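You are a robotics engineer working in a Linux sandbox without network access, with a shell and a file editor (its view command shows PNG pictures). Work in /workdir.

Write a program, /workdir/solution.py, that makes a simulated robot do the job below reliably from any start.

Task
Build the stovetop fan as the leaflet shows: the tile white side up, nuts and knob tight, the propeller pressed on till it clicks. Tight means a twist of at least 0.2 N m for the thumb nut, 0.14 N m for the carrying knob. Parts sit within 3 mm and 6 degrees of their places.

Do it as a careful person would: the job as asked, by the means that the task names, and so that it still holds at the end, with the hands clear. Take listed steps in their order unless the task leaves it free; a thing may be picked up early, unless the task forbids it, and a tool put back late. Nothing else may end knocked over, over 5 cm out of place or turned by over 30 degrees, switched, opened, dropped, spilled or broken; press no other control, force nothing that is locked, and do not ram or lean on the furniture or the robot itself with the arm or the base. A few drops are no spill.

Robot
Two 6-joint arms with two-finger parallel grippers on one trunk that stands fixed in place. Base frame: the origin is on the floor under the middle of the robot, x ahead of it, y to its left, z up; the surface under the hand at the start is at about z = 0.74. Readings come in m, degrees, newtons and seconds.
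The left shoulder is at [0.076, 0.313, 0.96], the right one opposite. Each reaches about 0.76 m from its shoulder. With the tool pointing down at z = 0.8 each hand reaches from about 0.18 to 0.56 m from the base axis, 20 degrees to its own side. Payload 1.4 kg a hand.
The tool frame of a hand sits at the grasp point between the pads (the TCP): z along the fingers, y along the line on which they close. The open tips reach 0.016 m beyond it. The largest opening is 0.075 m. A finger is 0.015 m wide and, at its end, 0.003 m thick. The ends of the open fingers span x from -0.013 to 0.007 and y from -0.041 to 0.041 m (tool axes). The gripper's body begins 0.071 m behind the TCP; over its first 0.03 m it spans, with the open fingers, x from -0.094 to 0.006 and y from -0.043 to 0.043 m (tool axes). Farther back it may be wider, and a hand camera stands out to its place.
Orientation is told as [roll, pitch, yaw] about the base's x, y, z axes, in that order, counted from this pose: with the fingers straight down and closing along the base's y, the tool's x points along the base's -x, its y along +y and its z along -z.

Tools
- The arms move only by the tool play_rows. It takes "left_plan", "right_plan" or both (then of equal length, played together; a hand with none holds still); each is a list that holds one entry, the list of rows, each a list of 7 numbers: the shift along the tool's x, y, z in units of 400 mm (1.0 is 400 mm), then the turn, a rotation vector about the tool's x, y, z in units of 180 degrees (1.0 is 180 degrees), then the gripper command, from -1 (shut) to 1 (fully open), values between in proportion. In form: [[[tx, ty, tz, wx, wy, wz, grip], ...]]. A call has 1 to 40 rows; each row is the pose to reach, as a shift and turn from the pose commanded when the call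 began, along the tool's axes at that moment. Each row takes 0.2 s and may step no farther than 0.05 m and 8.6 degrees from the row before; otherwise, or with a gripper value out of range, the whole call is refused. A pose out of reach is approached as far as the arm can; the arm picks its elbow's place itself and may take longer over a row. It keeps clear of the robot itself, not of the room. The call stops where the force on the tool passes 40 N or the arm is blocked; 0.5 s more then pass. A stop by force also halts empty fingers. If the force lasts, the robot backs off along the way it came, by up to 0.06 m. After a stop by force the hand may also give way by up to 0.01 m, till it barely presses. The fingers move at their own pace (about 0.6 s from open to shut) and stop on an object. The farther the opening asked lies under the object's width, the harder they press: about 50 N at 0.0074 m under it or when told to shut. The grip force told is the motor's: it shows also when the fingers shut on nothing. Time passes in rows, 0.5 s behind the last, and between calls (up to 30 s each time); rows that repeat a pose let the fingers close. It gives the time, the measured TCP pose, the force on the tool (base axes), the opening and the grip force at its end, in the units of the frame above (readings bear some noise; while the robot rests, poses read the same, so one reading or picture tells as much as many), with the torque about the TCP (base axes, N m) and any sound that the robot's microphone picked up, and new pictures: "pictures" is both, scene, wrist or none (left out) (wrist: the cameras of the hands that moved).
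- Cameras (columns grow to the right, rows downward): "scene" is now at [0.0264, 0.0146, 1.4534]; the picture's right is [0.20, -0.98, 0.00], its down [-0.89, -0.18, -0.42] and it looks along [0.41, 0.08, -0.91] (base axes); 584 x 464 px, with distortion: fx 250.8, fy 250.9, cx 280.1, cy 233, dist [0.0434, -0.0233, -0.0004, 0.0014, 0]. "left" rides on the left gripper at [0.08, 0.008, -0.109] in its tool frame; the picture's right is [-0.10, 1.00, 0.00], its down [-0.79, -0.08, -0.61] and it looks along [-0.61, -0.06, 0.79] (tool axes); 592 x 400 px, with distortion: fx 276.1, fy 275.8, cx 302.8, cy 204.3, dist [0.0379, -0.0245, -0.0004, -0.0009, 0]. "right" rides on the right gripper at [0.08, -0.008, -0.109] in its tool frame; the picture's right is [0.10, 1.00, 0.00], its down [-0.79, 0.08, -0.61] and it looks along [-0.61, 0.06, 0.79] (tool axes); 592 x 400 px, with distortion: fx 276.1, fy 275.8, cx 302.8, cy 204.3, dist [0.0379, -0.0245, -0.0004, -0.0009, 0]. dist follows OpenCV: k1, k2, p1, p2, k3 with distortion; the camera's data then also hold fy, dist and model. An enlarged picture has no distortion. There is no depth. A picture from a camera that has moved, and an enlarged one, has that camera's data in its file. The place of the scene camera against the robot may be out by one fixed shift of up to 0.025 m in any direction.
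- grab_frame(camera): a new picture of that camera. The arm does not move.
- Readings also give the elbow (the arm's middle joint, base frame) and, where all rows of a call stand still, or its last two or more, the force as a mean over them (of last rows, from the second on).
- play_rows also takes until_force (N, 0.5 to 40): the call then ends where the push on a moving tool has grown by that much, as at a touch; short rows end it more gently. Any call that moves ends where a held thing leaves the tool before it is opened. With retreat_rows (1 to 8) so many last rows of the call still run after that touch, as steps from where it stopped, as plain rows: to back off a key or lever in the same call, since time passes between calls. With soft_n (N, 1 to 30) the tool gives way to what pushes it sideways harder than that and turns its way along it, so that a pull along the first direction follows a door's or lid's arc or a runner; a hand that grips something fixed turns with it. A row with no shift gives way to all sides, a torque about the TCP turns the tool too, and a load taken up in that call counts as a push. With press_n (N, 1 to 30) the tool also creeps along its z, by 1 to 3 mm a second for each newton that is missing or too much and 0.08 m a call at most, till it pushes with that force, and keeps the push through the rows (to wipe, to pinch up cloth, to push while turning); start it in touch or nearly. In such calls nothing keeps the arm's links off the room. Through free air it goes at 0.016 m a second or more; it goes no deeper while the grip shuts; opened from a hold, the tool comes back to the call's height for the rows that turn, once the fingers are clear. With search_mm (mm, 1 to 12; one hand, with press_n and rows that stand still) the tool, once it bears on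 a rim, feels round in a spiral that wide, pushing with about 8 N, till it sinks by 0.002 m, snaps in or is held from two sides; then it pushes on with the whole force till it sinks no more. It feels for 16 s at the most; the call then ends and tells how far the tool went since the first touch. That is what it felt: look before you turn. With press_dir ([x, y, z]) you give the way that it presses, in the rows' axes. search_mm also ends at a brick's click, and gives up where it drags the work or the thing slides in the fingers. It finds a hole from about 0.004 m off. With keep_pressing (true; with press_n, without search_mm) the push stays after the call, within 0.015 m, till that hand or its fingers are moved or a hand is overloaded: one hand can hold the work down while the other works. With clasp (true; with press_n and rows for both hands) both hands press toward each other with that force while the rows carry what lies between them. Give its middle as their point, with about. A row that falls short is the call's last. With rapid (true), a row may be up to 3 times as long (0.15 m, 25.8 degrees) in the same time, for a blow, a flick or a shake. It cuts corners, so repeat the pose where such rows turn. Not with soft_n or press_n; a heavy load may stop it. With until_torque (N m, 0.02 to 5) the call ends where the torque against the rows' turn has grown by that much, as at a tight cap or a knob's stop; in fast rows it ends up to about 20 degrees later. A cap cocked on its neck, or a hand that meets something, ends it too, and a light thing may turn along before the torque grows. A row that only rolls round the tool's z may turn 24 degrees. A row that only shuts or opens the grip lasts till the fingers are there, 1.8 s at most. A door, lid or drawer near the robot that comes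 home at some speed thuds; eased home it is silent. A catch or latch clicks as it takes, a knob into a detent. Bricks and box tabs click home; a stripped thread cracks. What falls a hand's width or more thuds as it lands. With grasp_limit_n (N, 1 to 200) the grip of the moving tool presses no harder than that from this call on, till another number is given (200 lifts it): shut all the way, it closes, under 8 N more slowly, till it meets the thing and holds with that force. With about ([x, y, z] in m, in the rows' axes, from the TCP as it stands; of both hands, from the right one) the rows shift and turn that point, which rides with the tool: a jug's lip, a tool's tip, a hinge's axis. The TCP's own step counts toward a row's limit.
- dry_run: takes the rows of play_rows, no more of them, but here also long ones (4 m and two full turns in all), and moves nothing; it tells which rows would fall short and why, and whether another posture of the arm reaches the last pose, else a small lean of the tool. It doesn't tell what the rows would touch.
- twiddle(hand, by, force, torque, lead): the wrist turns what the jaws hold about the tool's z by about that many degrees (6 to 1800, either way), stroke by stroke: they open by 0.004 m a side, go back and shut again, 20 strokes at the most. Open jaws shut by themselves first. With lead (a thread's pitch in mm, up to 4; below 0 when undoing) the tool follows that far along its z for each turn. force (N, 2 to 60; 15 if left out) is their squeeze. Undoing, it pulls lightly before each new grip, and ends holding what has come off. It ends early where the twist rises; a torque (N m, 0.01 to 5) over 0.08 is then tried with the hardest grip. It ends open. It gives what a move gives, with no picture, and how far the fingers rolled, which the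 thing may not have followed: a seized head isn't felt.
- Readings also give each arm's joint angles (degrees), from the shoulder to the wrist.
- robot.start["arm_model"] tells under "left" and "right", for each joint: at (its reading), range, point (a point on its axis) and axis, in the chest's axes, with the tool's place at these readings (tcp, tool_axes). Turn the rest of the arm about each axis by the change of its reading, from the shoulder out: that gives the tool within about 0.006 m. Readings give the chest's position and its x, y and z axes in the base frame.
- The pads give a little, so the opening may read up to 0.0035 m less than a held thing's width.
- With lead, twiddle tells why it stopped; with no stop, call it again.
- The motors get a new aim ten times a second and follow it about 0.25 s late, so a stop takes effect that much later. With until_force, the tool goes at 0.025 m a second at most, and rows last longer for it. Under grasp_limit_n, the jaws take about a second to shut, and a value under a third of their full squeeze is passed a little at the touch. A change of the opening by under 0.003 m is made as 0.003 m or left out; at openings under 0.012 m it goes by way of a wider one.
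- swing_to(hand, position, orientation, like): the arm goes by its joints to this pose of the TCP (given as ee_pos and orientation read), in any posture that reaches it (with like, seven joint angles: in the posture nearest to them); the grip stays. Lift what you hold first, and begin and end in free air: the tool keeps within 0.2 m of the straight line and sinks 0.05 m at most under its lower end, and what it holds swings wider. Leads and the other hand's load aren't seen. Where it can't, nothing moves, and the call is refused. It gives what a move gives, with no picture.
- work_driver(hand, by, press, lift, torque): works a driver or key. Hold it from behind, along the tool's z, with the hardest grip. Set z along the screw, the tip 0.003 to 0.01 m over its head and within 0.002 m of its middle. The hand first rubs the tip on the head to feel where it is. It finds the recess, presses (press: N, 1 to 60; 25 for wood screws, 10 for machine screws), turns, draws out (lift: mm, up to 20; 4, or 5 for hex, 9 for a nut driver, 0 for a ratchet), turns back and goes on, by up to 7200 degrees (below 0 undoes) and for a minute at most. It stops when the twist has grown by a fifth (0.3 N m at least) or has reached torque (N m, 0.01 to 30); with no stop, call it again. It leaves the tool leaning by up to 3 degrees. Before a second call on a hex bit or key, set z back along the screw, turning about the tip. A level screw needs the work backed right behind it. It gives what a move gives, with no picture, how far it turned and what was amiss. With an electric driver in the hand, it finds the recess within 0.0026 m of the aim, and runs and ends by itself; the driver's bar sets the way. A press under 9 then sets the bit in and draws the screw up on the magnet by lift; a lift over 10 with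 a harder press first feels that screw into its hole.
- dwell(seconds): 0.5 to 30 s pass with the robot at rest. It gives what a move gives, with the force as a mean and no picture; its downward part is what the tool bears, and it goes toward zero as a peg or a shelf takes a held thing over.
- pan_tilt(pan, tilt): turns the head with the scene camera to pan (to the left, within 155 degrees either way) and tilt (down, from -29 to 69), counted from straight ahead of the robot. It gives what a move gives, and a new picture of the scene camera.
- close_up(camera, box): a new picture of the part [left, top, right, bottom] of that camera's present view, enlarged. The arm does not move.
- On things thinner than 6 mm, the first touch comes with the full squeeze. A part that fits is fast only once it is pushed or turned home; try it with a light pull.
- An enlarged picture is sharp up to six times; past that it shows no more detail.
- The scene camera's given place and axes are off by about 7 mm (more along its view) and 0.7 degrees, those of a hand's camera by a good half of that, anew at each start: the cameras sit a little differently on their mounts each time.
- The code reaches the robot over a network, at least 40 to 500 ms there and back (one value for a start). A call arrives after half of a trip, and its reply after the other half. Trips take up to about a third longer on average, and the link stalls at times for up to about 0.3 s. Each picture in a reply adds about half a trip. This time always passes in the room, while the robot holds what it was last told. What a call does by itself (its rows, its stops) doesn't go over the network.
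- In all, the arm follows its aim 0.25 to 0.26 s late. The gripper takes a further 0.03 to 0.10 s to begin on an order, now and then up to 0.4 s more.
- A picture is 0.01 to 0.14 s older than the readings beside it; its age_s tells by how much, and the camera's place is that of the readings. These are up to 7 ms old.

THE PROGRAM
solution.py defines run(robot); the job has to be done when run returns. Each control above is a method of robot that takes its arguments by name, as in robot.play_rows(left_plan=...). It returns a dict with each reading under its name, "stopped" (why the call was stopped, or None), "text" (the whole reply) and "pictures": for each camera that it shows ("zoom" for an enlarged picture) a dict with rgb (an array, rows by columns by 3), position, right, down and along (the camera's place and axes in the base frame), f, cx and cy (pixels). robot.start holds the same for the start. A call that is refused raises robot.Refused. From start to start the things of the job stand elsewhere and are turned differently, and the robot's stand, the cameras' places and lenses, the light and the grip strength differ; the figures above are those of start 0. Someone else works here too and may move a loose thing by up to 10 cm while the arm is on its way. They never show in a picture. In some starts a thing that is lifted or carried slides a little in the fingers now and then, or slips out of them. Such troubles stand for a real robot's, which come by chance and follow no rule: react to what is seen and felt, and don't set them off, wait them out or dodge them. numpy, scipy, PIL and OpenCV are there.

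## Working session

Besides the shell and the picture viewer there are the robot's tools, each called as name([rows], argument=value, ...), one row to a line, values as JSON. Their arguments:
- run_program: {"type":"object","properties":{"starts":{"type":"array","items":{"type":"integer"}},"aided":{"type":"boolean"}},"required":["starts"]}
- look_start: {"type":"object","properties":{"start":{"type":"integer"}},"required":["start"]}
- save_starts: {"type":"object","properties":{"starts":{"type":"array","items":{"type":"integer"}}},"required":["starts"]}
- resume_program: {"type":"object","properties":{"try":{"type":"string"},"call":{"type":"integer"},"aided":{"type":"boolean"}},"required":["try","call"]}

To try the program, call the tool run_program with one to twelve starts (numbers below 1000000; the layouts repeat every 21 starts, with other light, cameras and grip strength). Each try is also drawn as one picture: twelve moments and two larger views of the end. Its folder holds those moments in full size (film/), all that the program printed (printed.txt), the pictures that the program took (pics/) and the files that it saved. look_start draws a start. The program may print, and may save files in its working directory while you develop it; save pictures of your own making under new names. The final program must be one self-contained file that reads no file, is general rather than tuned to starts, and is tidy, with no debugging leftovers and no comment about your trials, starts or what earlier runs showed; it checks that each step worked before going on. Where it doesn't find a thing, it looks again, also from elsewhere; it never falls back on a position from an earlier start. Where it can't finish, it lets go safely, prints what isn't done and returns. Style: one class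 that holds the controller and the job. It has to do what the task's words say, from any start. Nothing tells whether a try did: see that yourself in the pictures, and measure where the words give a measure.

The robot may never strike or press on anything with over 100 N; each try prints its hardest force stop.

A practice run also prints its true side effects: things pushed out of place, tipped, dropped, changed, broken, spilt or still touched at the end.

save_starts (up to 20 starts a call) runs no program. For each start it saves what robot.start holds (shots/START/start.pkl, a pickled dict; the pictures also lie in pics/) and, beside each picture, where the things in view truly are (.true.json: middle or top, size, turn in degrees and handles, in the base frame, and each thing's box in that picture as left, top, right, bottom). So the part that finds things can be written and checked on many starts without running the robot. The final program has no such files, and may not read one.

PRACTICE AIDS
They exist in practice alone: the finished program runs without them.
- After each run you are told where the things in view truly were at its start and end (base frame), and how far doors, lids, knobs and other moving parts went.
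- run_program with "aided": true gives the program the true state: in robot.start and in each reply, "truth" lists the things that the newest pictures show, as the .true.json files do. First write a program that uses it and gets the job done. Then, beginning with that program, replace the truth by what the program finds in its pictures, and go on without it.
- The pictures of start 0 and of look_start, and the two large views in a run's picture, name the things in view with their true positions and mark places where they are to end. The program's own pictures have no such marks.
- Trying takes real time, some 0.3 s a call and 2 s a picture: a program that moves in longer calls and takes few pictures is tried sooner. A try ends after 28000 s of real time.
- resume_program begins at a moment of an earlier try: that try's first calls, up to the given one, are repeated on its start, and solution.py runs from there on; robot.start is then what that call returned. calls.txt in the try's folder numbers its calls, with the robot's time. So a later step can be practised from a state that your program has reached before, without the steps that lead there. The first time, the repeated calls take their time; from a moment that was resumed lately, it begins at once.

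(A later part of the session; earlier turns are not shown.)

```bash
cd /workdir && grep -B75 -m1 "does not show between" runs/069_start0/log.txt | grep "fit spacer\|PICK\|setback\|WATCH" | cut -c1-120 | tail -22; echo; grep -B3 -m2 "knob is not where" runs/069_start17/log.txt | cut -c1-130; grep "fit knob" runs/069_start17/log.txt | cut -c1-90 | head -12
```

```text
[386 630s]   fit spacer q=0.67 at [309.15  70.75 850.33] yaw -44.0 tilt 0.8 d [-0.06 -0.02  0.06 -0.02  0.18 -0.02]
[386 630s] WATCH spacer [ 0.27 -0.06  5.5 ] tilt [0.3 0.1] yaw 2.3 q 0.67 fan [349.6  27.6 741.5] [-0.3 -0.4]
[389 632s]   fit spacer q=0.66 at [309.67  70.22 849.15] yaw -43.9 tilt 0.9 d [ 0.46 -0.04 -0.91 -0.06  0.16  0.01]
[389 632s] WATCH spacer [ 0.97 -0.17  4.54] tilt [0.4 0.2] yaw 2.3 q 0.66 fan [349.7  27.7 741.3] [-0.3 -0.4]
[392 635s]   fit spacer q=0.67 at [309.63  70.39 849.38] yaw -44.0 tilt 0.9 d [-0.13  0.02  0.22  0.05  0.07  0.01]
[392 635s] WATCH spacer [ 0.82 -0.09  4.76] tilt [0.4 0.1] yaw 2.1 q 0.67 fan [349.7  27.7 741.3] [-0.3 -0.4]
[395 638s]   fit spacer q=0.67 at [309.64  70.15 849.31] yaw -44.1 tilt 0.9 d [ 0.07 -0.03 -0.15 -0.14 -0.15  0.01]
[395 638s] WATCH spacer [ 0.95 -0.02  4.59] tilt [0.2 0.3] yaw 2.0 q 0.67 fan [349.6  27.5 741.4] [-0.3 -0.4]
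[398 641s]   fit spacer q=0.65 at [309.75  69.98 848.85] yaw -44.1 tilt 0.9 d [ 0.27 -0.01 -0.52  0.1   0.06 -0.01]
[398 641s] WATCH spacer [ 1.24 -0.05  4.01] tilt [0.3 0.2] yaw 2.0 q 0.65 fan [349.5  27.7 741.5] [-0.4 -0.4]
[401 644s]   fit spacer q=0.70 at [308.94  70.71 848.62] yaw -44.2 tilt 1.0 d [-0.47  0.05  0.96  0.01 -0.17  0.01]
[401 644s] WATCH spacer [ 0.78 -0.08  5.1 ] tilt [0.4 0.1] yaw 2.0 q 0.70 fan [348.8  28.2 740. ] [-0.5 -0.4]
[404 647s]   fit spacer q=0.64 at [307.22  72.8  852.34] yaw -44.0 tilt 0.6 d [-1.09  0.15  2.39 -0.06 -1.11 -0.04]
[404 647s] WATCH spacer [-2.77 -0.32  7.76] tilt [-0.6  0.1] yaw 2.2 q 0.64 fan [349.4  28.3 741.2] [-0.4 -0.4]
[407 649s]   fit spacer q=0.65 at [307.21  72.83 853.17] yaw -44.2 tilt 0.9 d [-0.72  0.09  1.62 -0.05 -0.8  -0.13]
[407 649s] WATCH spacer [-3.21 -0.11  8.95] tilt [-1.1  0.2] yaw 2.0 q 0.65 fan [349.6  27.9 740.8] [-0.4 -0.4]
[410 652s]   fit spacer q=0.60 at [306.97  72.72 852.79] yaw -44.1 tilt 0.8 d [-0.2   0.09  0.53 -0.13 -0.34 -0.11]
[410 652s] WATCH spacer [-3.53 -0.26  9.32] tilt [-0.6  0.4] yaw 2.1 q 0.60 fan [349.7  27.6 740.1] [-0.4 -0.4]
[413 655s]   fit spacer q=0.50 at [306.5   73.85 856.15] yaw -44.2 tilt 0.9 d [-1.45  0.27  3.35 -0.1  -1.13 -0.11]
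[413 655s] WATCH spacer [-4.76 -0.07 12.67] tilt [-0.5  0.5] yaw 2.0 q 0.50 fan [349.9  27.6 740.2] [-0.3 -0.4]
[416 658s]   fit spacer q=0.43 at [304.98  75.4  861.72] yaw -44.1 tilt 1.4 d [-2.54 -0.05  5.6  -0.2  -0.64 -0.13]
[416 658s] setback: the spacer does not show between the fingers

[1100 1859s]     mv r  d [-81.5 -29.2  13.2  18.8  27.5  64.8] err [-0.07 -0.85 -0.08 -0.12  0.14 -0.49] mm [-0.4 -1.4  3. ] F [ 0
[1102 1866s]     mv l  d [ 68.7  58.9 -44.4 -33.9  -2.5  -4.3] err [ 0.04  0.38 -0.09 -0.02 -0.3   0.1 ] mm [-0.5 -1.2 -2.7] F [ 0
[1103 1866s]   fit knob q=0.05 at [646.85 219.42 740.87] yaw 1.1 tilt 0.2 d [43.64  7.58  0.42  0.07  0.11 -0.  ]
[1103 1866s] setback: the knob is not where it was
--
[1120 1876s] PICK knob ('left', 60, 0) [443.96  31.79]
[1122 1891s]     mv l  d [ 89.5  62.5 -53.    1.2  -0.3  84.3] err [ 0.75  0.31  0.24 -0.04 -0.32  0.21] mm [-5.4 -4.8 -3. ] F [-0
[1123 1891s]   fit knob q=0.30 at [463.54  39.88 733.41] yaw -4.7 tilt 0.2 d [18.85  9.67 -6.22 -0.19  0.02 -0.  ]
[1123 1891s] setback: the knob is not where it was
[24 18s]   fit knob q=0.84 at [493.15 -17.91 731.94] yaw -1.0 tilt 0.5 d [ 5.03 -0.18 -8.0
[64 97s]   fit knob q=0.82 at [490.5  -15.81 737.55] yaw -1.4 tilt 0.5 d [ 0.37 -0.14 -2.4
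[115 184s]   fit knob q=0.77 at [489.42 -13.13 739.73] yaw -1.4 tilt 0.6 d [-1.13  2.64  2
[117 186s]   fit knob q=0.75 at [489.22 -13.76 739.54] yaw -1.4 tilt 0.5 d [-0.19 -0.63 -0
[119 188s]   fit knob q=0.73 at [488.38 -14.47 739.79] yaw -1.4 tilt 0.7 d [-0.82 -0.73  0
[121 190s]   fit knob q=0.72 at [489.39 -13.6  739.75] yaw -1.4 tilt 0.9 d [ 0.98  0.9  -0
[123 192s]   fit knob q=0.68 at [489.73 -12.57 740.01] yaw -1.9 tilt 0.6 d [-0.21  0.41  0
[123 192s]   fit knob q=0.68 at [489.72 -12.56 740.02] yaw -1.9 tilt 0.6 d [-0.22  0.42  0
[123 192s]   fit knob q=0.68 at [489.7  -12.53 740.04] yaw -1.9 tilt 0.5 d [-0.25  0.44  0
[125 194s]   fit knob q=0.68 at [485.19  -8.44 786.06] yaw -1.9 tilt 0.1 d [-0.06  0.02  0
[127 198s]   fit knob q=0.69 at [500.13 -38.49 771.97] yaw -7.4 tilt 0.3 d [-0.08  0.06  0
[133 206s]   fit knob q=0.76 at [504.3  -39.28 740.17] yaw -7.7 tilt 0.6 d [ 1.44  1.26  0
```

```bash
cd /workdir; ls; wc -l src/*.py
```

```text
__pycache__
ba.py
ba2.py
ba3.py
ba_f.py
built.py
cal1.py
cal2.py
dev_a.py
dev_b.py
dev_c.py
dev_data.py
dev_nut.py
dev_servo.py
devlib.py
ed.py
feas.py
fl.py
kin.py
lg
mk.sh
mock.py
mock2.py
models2.py
models_cal.py
mont.py
off.py
pics
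plot.py
runs
shots
site_eval.py
solution.py
src
src_v1
src_v2
src_v3
st.py
start0
t.py
t2.py
tmp
views.py
    82 src/a_geometry.py
   142 src/b_shapes.py
   118 src/c_parts.py
   221 src/d_vision.py
    76 src/e_arms.py
    90 src/f_gripper.py
   228 src/k_motion.py
   195 src/l_looking.py
   235 src/m_handling.py
   229 src/n_fitting.py
    91 src/o_a_screwing.py
    98 src/o_z_pressing.py
   117 src/p_job.py
  1922 total
```

```bash
cd /workdir; cat src/a_geometry.py src/b_shapes.py src/c_parts.py
```

```text
"""Builds the stovetop fan. Lengths are in mm, angles in degrees, poses are 4 x 4 matrices."""
import functools
import itertools
from collections import namedtuple
from types import SimpleNamespace

import cv2
import numpy as np
from scipy.optimize import least_squares
from scipy.spatial import ConvexHull
from scipy.spatial.distance import cdist
from scipy.spatial.transform import Rotation

TABLE = 740.0
X, Y, Z = np.eye(3)


# ---------------------------------------------------------------- poses

def shift(x=0.0, y=0.0, z=0.0):
    pose = np.eye(4)
    pose[:3, 3] = x, y, z
    return pose


def turn(axis, degrees):
    return from_twist(np.r_[0, 0, 0, np.asarray(axis, float) * degrees])


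def from_twist(twist):
    """The pose that a shift and a rotation vector stand for."""
    pose = shift(*twist[:3])
    pose[:3, :3] = cv2.Rodrigues(np.radians(twist[3:]))[0]
    return pose


def to_twist(pose):
    return np.r_[pose[:3, 3], Rotation.from_matrix(pose[:3, :3]).as_rotvec(degrees=True)]


def inv(pose):
    return np.linalg.inv(pose)


def apply(pose, points):
    return np.asarray(points, float) @ pose[:3, :3].T + pose[:3, 3]


def unit(vectors):
    vectors = np.asarray(vectors, float)
    return vectors / (np.linalg.norm(vectors, axis=-1, keepdims=True) + 1e-12)


def wrap(degrees, period=360.0):
    return (degrees + period / 2) % period - period / 2


def heading(vector):
    return float(np.degrees(np.arctan2(vector[1], vector[0])))


def angle_between(a, b):
    return float(np.degrees(np.arccos(np.clip(unit(a) @ unit(b), -1, 1))))


def align(a, b):
    """The smallest rotation that takes direction a to direction b."""
    return turn(unit(np.cross(a, b)), angle_between(a, b))


def standing(x, y, yaw, z=TABLE):
    return shift(x, y, z) @ turn(Z, yaw)


def upright(pose, z=None):
    """The pose without its tilt."""
    return standing(*pose[:2, 3], heading(pose[:3, 0]), pose[2, 3] if z is None else z)


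def blend(a, b, share):
    """The pose that lies the given share of the way from a to b."""
    return a @ from_twist(to_twist(inv(a) @ b) * share)
# ---------------------------------------------------------------- shapes
# A shape holds convex solids (as planes, for what hides what) and points on its edges. Each edge
# point has a tangent, the normals of its two faces, a weight, the share of that weight which is
# left when both faces show, and a colour cue: the weights on log R, G and B whose sum is greater
# inside the outline than outside.

ANY, DARK, LIGHT, WARM = (0, 0, 0), (-.3, -.4, -.3), (1, -.3, -.3), (1, -.5, -.5)
EDGE_FIELDS = ("point", "tangent", "face1", "face2", "crease", "weight", "cue")


def circle(radius, x=0.0, y=0.0):
    angles = np.radians(np.arange(0, 360, 4))
    return np.c_[x + radius * np.cos(angles), y + radius * np.sin(angles)]


def rectangle(x0, x1, y0, y1):
    return np.array([[x0, y0], [x1, y0], [x1, y1], [x0, y1]], float)


def rounded(corners, radius):
    """A convex counter-clockwise outline with its corners rounded off."""
    corners, points = np.asarray(corners, float), []
    for before, corner, after in zip(np.roll(corners, 1, 0), corners, np.roll(corners, -1, 0)):
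        a, b = unit(corner - before), unit(after - corner)
        bend = np.radians(wrap(heading(b) - heading(a)))
        centre = corner - a * radius * np.tan(bend / 2) + radius * np.array([-a[1], a[0]])
        angles = np.radians(heading(a) - 90) + np.linspace(0, bend, 7)
        points += list(centre + radius * np.c_[np.cos(angles), np.sin(angles)])
    return np.array(points)


def edge_points(point, tangent, face1, face2, weight, cue, crease=.4):
    count = len(point)
    values = (point, tangent, face1, face2, crease, weight, cue)
    widths = (3, 3, 3, 3, 0, 0, 3)
    shape = {name: np.broadcast_to(np.asarray(value, float), (count, 3) if width else (count,))
             for name, value, width in zip(EDGE_FIELDS, values, widths)}
    return dict(shape, solids=[])


NOTHING = edge_points(np.zeros((0, 3)), X, X, X, 0, ANY)


def outline_sides(outline):
    sides = np.roll(outline, -1, 0) - outline
    along = np.c_[unit(sides), np.zeros(len(sides))]
    return np.linalg.norm(sides, axis=1), along, np.cross(along, Z)


def rim(outline, z, step, weight=1.0, cue=ANY, up=1, hole=False, crease=.4):
    """The edge where an outline's wall meets a flat face that looks up or down."""
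    lengths, along, outward = outline_sides(outline)
    ends = np.cumsum(lengths)
    count = max(6, int(ends[-1] / step + .37))
    way = (np.arange(count) + .5) * ends[-1] / count
    k = np.searchsorted(ends, way)
    point = np.c_[outline[k], np.full(count, z)] + along[k] * (way - ends[k] + lengths[k])[:, None]
    return edge_points(point, along[k], up * Z, outward[k] * (-1 if hole else 1), weight, cue, crease)


def solid(outline, z0, z1):
    """A convex prism that hides things but has no edges to look for."""
    coarse = outline[::max(1, len(outline) // 14)]
    outward = outline_sides(coarse)[2]
    planes = np.c_[outward, -np.sum(outward[:, :2] * coarse, 1)]
    return dict(NOTHING, solids=[np.r_[planes, [[0, 0, 1, -z1], [0, 0, -1, z0]]]])


def prism(outline, z0, z1, step, top=1.0, bottom=1.0, sides=1.0, cue=ANY):
    """A convex prism; top, bottom and sides tell how much these edges count."""
    parts = [solid(outline, z0, z1)]
    if top:
        parts.append(rim(outline, z1, step, top, cue))
    if bottom:
        parts.append(rim(outline, z0, step, bottom, cue, up=-1))
    if sides:
        outward = outline_sides(outline)[2]
        count = max(1, int((z1 - z0) / step + .37))
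        heights = z0 + (np.arange(count) + .5) * (z1 - z0) / count
        k = np.repeat(np.arange(len(outline)), count)
        face1, face2 = outward[k - 1], outward[k]
        parts.append(edge_points(np.c_[outline[k], np.tile(heights, len(outline))], Z, face1, face2,
                                 sides, cue, crease=.4 * (np.sum(face1 * face2, 1) < .85)))
    return union(*parts)


def lathe(profile, step, cue):
    """A turned shape from its profile: radius, height, and how much that edge counts as an outline and
    as a crease. The profile runs from the underside outward and up."""
    profile, ring = np.array(profile, float), circle(1)
    out = np.c_[ring, np.zeros(len(ring))]
    slopes = unit(np.diff(np.r_[[[0, profile[0, 1]]], profile[:, :2], [[0, profile[-1, 1]]]], axis=0))
    faces = [out * up - Z * outward for outward, up in slopes]
    parts = []
    for (radius, z, weight, crease), below, above in zip(profile, faces, faces[1:]):
        k = np.linspace(0, len(ring), min(len(ring), int(6.3 * radius / step)), endpoint=False).astype(int)
        if weight:
            parts.append(edge_points(out[k] * radius + Z * z, np.cross(Z, out[k]), below[k], above[k], weight, cue, crease))
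    for a, b in zip(profile, profile[1:]):
        if abs(a[0] - b[0]) < .01:
            parts.append(prism(circle(a[0]), a[1], b[1], step, 0, 0, min(a[2], b[2]), cue))
        elif b[1] - a[1] > .3:
            parts.append(hull(np.r_[out[::6] * a[0] + Z * a[1], out[::6] * b[0] + Z * b[1]]))
    return union(*parts)


def hull(corners):
    """The convex solid round some corners."""
    return dict(NOTHING, solids=[np.unique(ConvexHull(corners).equations.round(6), axis=0)])


def rounded_box(halves, radius, step, cue):
    parts = []
    for k in range(3):
        a, b, c = np.roll(halves, -k)
        edges = prism(rounded(rectangle(-a, a, -b, b), radius), radius - c, c - radius, step, 0, 0, cue=cue)
        parts.append(moved(edges, turn(unit([1, 1, 1]), 120 * k)))
    return union(*parts)


def union(*shapes):
    merged = {name: np.concatenate([shape[name] for shape in shapes]) for name in EDGE_FIELDS}
    return dict(merged, solids=[planes for shape in shapes for planes in shape["solids"]])


def moved(shape, pose):
    turned = {name: shape[name] @ pose[:3, :3].T for name in ("tangent", "face1", "face2")}
    return dict(shape, **turned, point=apply(pose, shape["point"]),
                solids=[planes @ inv(pose) for planes in shape["solids"]])


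def hidden(points, eye, solids, margin):
    """Which points lie behind one of the solids, each grown by the margin."""
    result = np.zeros(len(points), bool)
    for planes in solids:
        start = points @ planes[:, :3].T + planes[:, 3] - margin
        rate = (eye - points) @ planes[:, :3].T
        crossing = -start / np.where(np.abs(rate) < 1e-9, 1e-9, rate)
        enter = np.where(rate < 0, crossing, 0).max(1)
        leave = np.where(rate >= 0, crossing, 1).min(1)
        result |= np.maximum(enter, 0) < np.minimum(leave, 1)
    return result
# ---------------------------------------------------------------- the parts
# Each part's origin is on its underside; the front of the fan is -y.

def square(half):
    return rectangle(-half, half, -half, half)


def foot_shape():
    base = rounded([(64.9, 49.8), (-64.9, 49.8), (-64.9, -30.2), (-40, -86.9), (40, -86.9), (64.9, -30.2)], 13.7)
    ring = union(rim(circle(23.1), 7.7, 2, .6, up=-1), rim(circle(23.1), 11.9, 2, .6, crease=1),
                 rim(circle(20.5), 12.6, 2, .6, hole=True, crease=1))
    return union(prism(base, 0, 7.3, 3, cue=DARK), solid(rectangle(-24, 24, -15, 15), 8, 66),
                 solid(rectangle(-38, 38, -15, 15), 8, 16), solid(rectangle(-36, 36, -15, 15), 56, 66),
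                 prism(rectangle(-74.7, 74.7, -25.6, 25.6), 66.3, 73.4, 2.5, cue=DARK),
                 *[prism(circle(3, x), 73.4, 102, 1.5, top=0, bottom=0, cue=LIGHT) for x in (-60, 60)],
                 rim(square(23.7), 76, 3, .3), rim(square(23.7), 73.4, 3, .3, up=-1), rim(square(20.7), 76, 3, .3, hole=True),
                 moved(ring, shift(y=-58)))


def block_shape():
    fins = [rim(rectangle(x - 1.2, x + 1.2, -25.9, 25.9), 87.7, 3, .5) for x in np.linspace(-22.7, 22.7, 7)]
    lips = [prism(rectangle(x - 3.8, x + 3.8, -32.7, -29.8), 39.5, 67.6, 2, bottom=0, cue=DARK) for x in (-19.4, 19.4)]
    walls = [solid(rectangle(x - 2, x + 2, -29.9, -25.9), 39.5, 65.6) for x in (-21.4, 21.4)]
    return union(prism(rectangle(-75, 75, -26, 26), 0, 6.4, 2.5, bottom=.3, sides=.3),
                 *[rim(circle(3.5, x), 6.4, 1.2, hole=True) for x in (-60, 60)],
                 prism(rectangle(-23.9, 23.9, -25.9, 25.9), 6.4, 87.4, 3, top=0, bottom=0, sides=.4), *fins,
                 prism(rectangle(-23.8, 23.8, -9, 9), 87.7, 91.4, 2, bottom=0, sides=0),
                 prism(circle(2.9), 91.4, 100, 1.5, top=0, bottom=0, sides=.4), *lips, *walls,
                 prism(rectangle(-23.4, 23.4, -32.6, -25.9), 36, 39.5, 2, cue=DARK))


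def pocket_evidence(block, pose, picture, blockers):
    """Above zero if the picture shows the block's pocket where this pose has it, below zero if it does not."""
    pose = fit_pose(block, pose, [picture], leeway([3, 3, 3, 1, 1, 2]), blockers, 1.5)[0]
    edges = visible_edges(block, pose, picture, blockers)
    edges["offset"], edges["merit"] = edge_candidates(picture, edges, 4)
    trust = match_edges(edges, edges["pixel"], np.hypot(.6, .15 * edges["scale"]))[1]
    telling = (edges["point"][:, 1] < -26.5) & (np.abs(block["tangent"][edges["index"], 2]) < .5)
    return (trust - .37) @ (edges["weight"] * telling)


def motor_shape():
    shaft = union(prism(circle(1.9), 29, 42.7, 1, top=.3, bottom=0, sides=.3), rim(circle(5), 29, 1, .5))
    return union(prism(rectangle(-18.9, 18.9, -3, 0), .5, 29.5, 1.2, top=.6, bottom=0, sides=.15),
                 moved(rounded_box([14.8, 12, 15], 2.5, 1.2, WARM), shift(0, -15, 15)),
                 moved(shaft, shift(z=15) @ turn(X, 90)))


def propeller_shape():
    side = np.c_[[10, 25, 40, 52, 64, 74, 78, 79.2], [5.5, 10.8, 16.5, 19.2, 17.9, 15.5, 10.1, 5]]
    blade = prism(np.r_[side * [1, -1], side[::-1]], -.5, .5, 3, sides=0, cue=WARM)
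    blade = moved(dict(blade, crease=0 * blade["crease"]), shift(z=7.4) @ turn(X, 17.6))
    return union(*[moved(blade, turn(Z, angle)) for angle in (0, 90, 180, 270)],
                 prism(circle(10.4), 0, 25.5, 1, top=0, bottom=.3, cue=DARK),
                 rim(circle(10.4), 25.5, 1, cue=DARK, crease=0), rim(circle(6.5), 29.3, 1, .5, cue=DARK, crease=0))


def kind(shape, colour, spread, size, middle, period, width, grip, floor, azimuths=range(0, 360, 15), pad=(0, 0, 11),
         slack=(2.5, 4), widest=None):
    """A kind of part. It shows as a patch of that colour and size round its middle, and looks the
    same after a turn by its period (0: any turn). It is that wide where it is gripped (or widest,
    if the fingers meet a flange), with the tool's point pad at its point grip, the finger tips above
    its floor, from one of the azimuths. It counts as seated if it is shifted and tilted by less
    than the slack."""
    gripped = np.linalg.norm(shape["point"][:, :2] - grip[:2], axis=1) < width / 2 + 1
    return SimpleNamespace(shape=shape, colour=colour, spread=spread, size=size, middle=np.array(middle, float),
                           period=period, width=width, grip=grip, floor=floor, azimuths=azimuths, pad=np.array(pad),
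                           slack=slack, keyed=len(azimuths) <= 4, opening=min(75, width + 30),
                           widest=widest or width, top=shape["point"][gripped, 2].max())


WHITE, BRASS = (.29, -.03, .5), (.52, .6, -.05)
KINDS = {
    "foot": kind(foot_shape(), (.33, -.04, -.85), (.15, .12, .3), 110, (0, -8, 40), 360,
                 51.4, (0, 0, 70), 50, (0, 180), (-4, 0, 3)),
    "propeller": kind(propeller_shape(), BRASS, (.15, .2, .45), 150, (0, 0, 8), 90, 20.8, (0, 0, 21), 13),
    "block": kind(block_shape(), (.36, .07, .05), (.15, .15, .3), 100, (0, 0, 35), 360,
                  49.8, (0, 0, 79), 70, (0, 90, 180, 270), (-2, 0, 7)),
    "motor": kind(motor_shape(), (1.07, .08, -.5), (.25, .15, .4), 34, (0, -14, 20), 360,
                  30, (0, -18, 15), 4, (90,), (0, 0, 10), widest=38),
    "tile": kind(union(prism(square(20.1), 9.5, 10.2, 1.5, bottom=0, sides=0, cue=LIGHT),
                       prism(square(19.8), 0.3, 6.6, 1.5, top=0, cue=WARM), solid(square(19), 6, 9.5)),
                 WHITE, (.15, .12, .25), 40, (0, 0, 9), 90, 40, (0, 0, 7), 4.5, (0, 90, 180, 270), slack=(1.6, 2.5)),
    "thermometer": kind(union(lathe([(18.5, 0, .7, 0), (19, 1, 1, .5), (19, 12.7, 1, .7), (17.6, 14.25, 1, .7)], 1.5, WARM),
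                              rim(circle(16.3), 14.5, 1.2, 1.5, cue=LIGHT, crease=.7)),
                        WHITE, (.18, .18, .25), 34, (0, 0, 14), 0, 38, (0, 0, 9), 3.7),
    "knob": kind(union(prism(circle(9), 0, 13.5, 1, top=0, cue=WARM), prism(circle(14.9), 13.5, 25.1, 1, cue=WARM)),
                 (.5, .25, .15), (.13, .13, .3), 32, (0, 0, 21), 0, 30, (0, 0, 18), 12, slack=(2.8, 9)),
    "spacer": kind(union(prism(circle(10.95), .3, 9.5, .9, cue=WARM), rim(circle(3.45), 9.5, .9, hole=True)),
                   (.78, .43, -.2), (.13, .15, .3), 22, (0, 0, 7), 0, 22, (0, 0, 7), 2),
    "nut": kind(union(prism(circle(13.35), 4, 12.9, 1, cue=WARM), rim(circle(3.1), 14, .7, hole=True)),
                BRASS, (.2, .27, .45), 27, (0, 0, 11), 0, 26.7, (0, 0, 8), 3, range(0, 360, 10), slack=(2.8, 9)),
}


Way = namedtuple("Way", "side azimuth tilt")    # a way to grip a part


def grasp(kind, way):
    """The tool's pose in a part's frame when it grips the part."""
    pose = shift(*kind.grip) @ pointing(way.azimuth, way.tilt) @ shift(*-kind.pad)
    return shift(z=max(0, kind.floor - apply(pose, [7, 0, 16])[2])) @ pose


def centred(in_hand, hold):
    """A part's pose in the hand once the pads have drawn it to their middle and square to them."""
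    return from_twist(to_twist(in_hand @ hold) * [1, 0, 1, 0, 1, 0]) @ inv(hold)


def backed(tool):
    """The pose from which the tool comes to a grip."""
    return shift(z=20) @ tool @ shift(z=-20)


def is_seated(kind, error, travel=0):
    """Whether a part that is this far off its seat sits in it; it may be higher or lower by the travel."""
    (x, y, z), (shifted, tilted) = error[:3, 3], kind.slack
    return np.linalg.norm([x, y, max(0, abs(z) - travel)]) < shifted and angle_between(error[:3, 2], Z) < tilted
```

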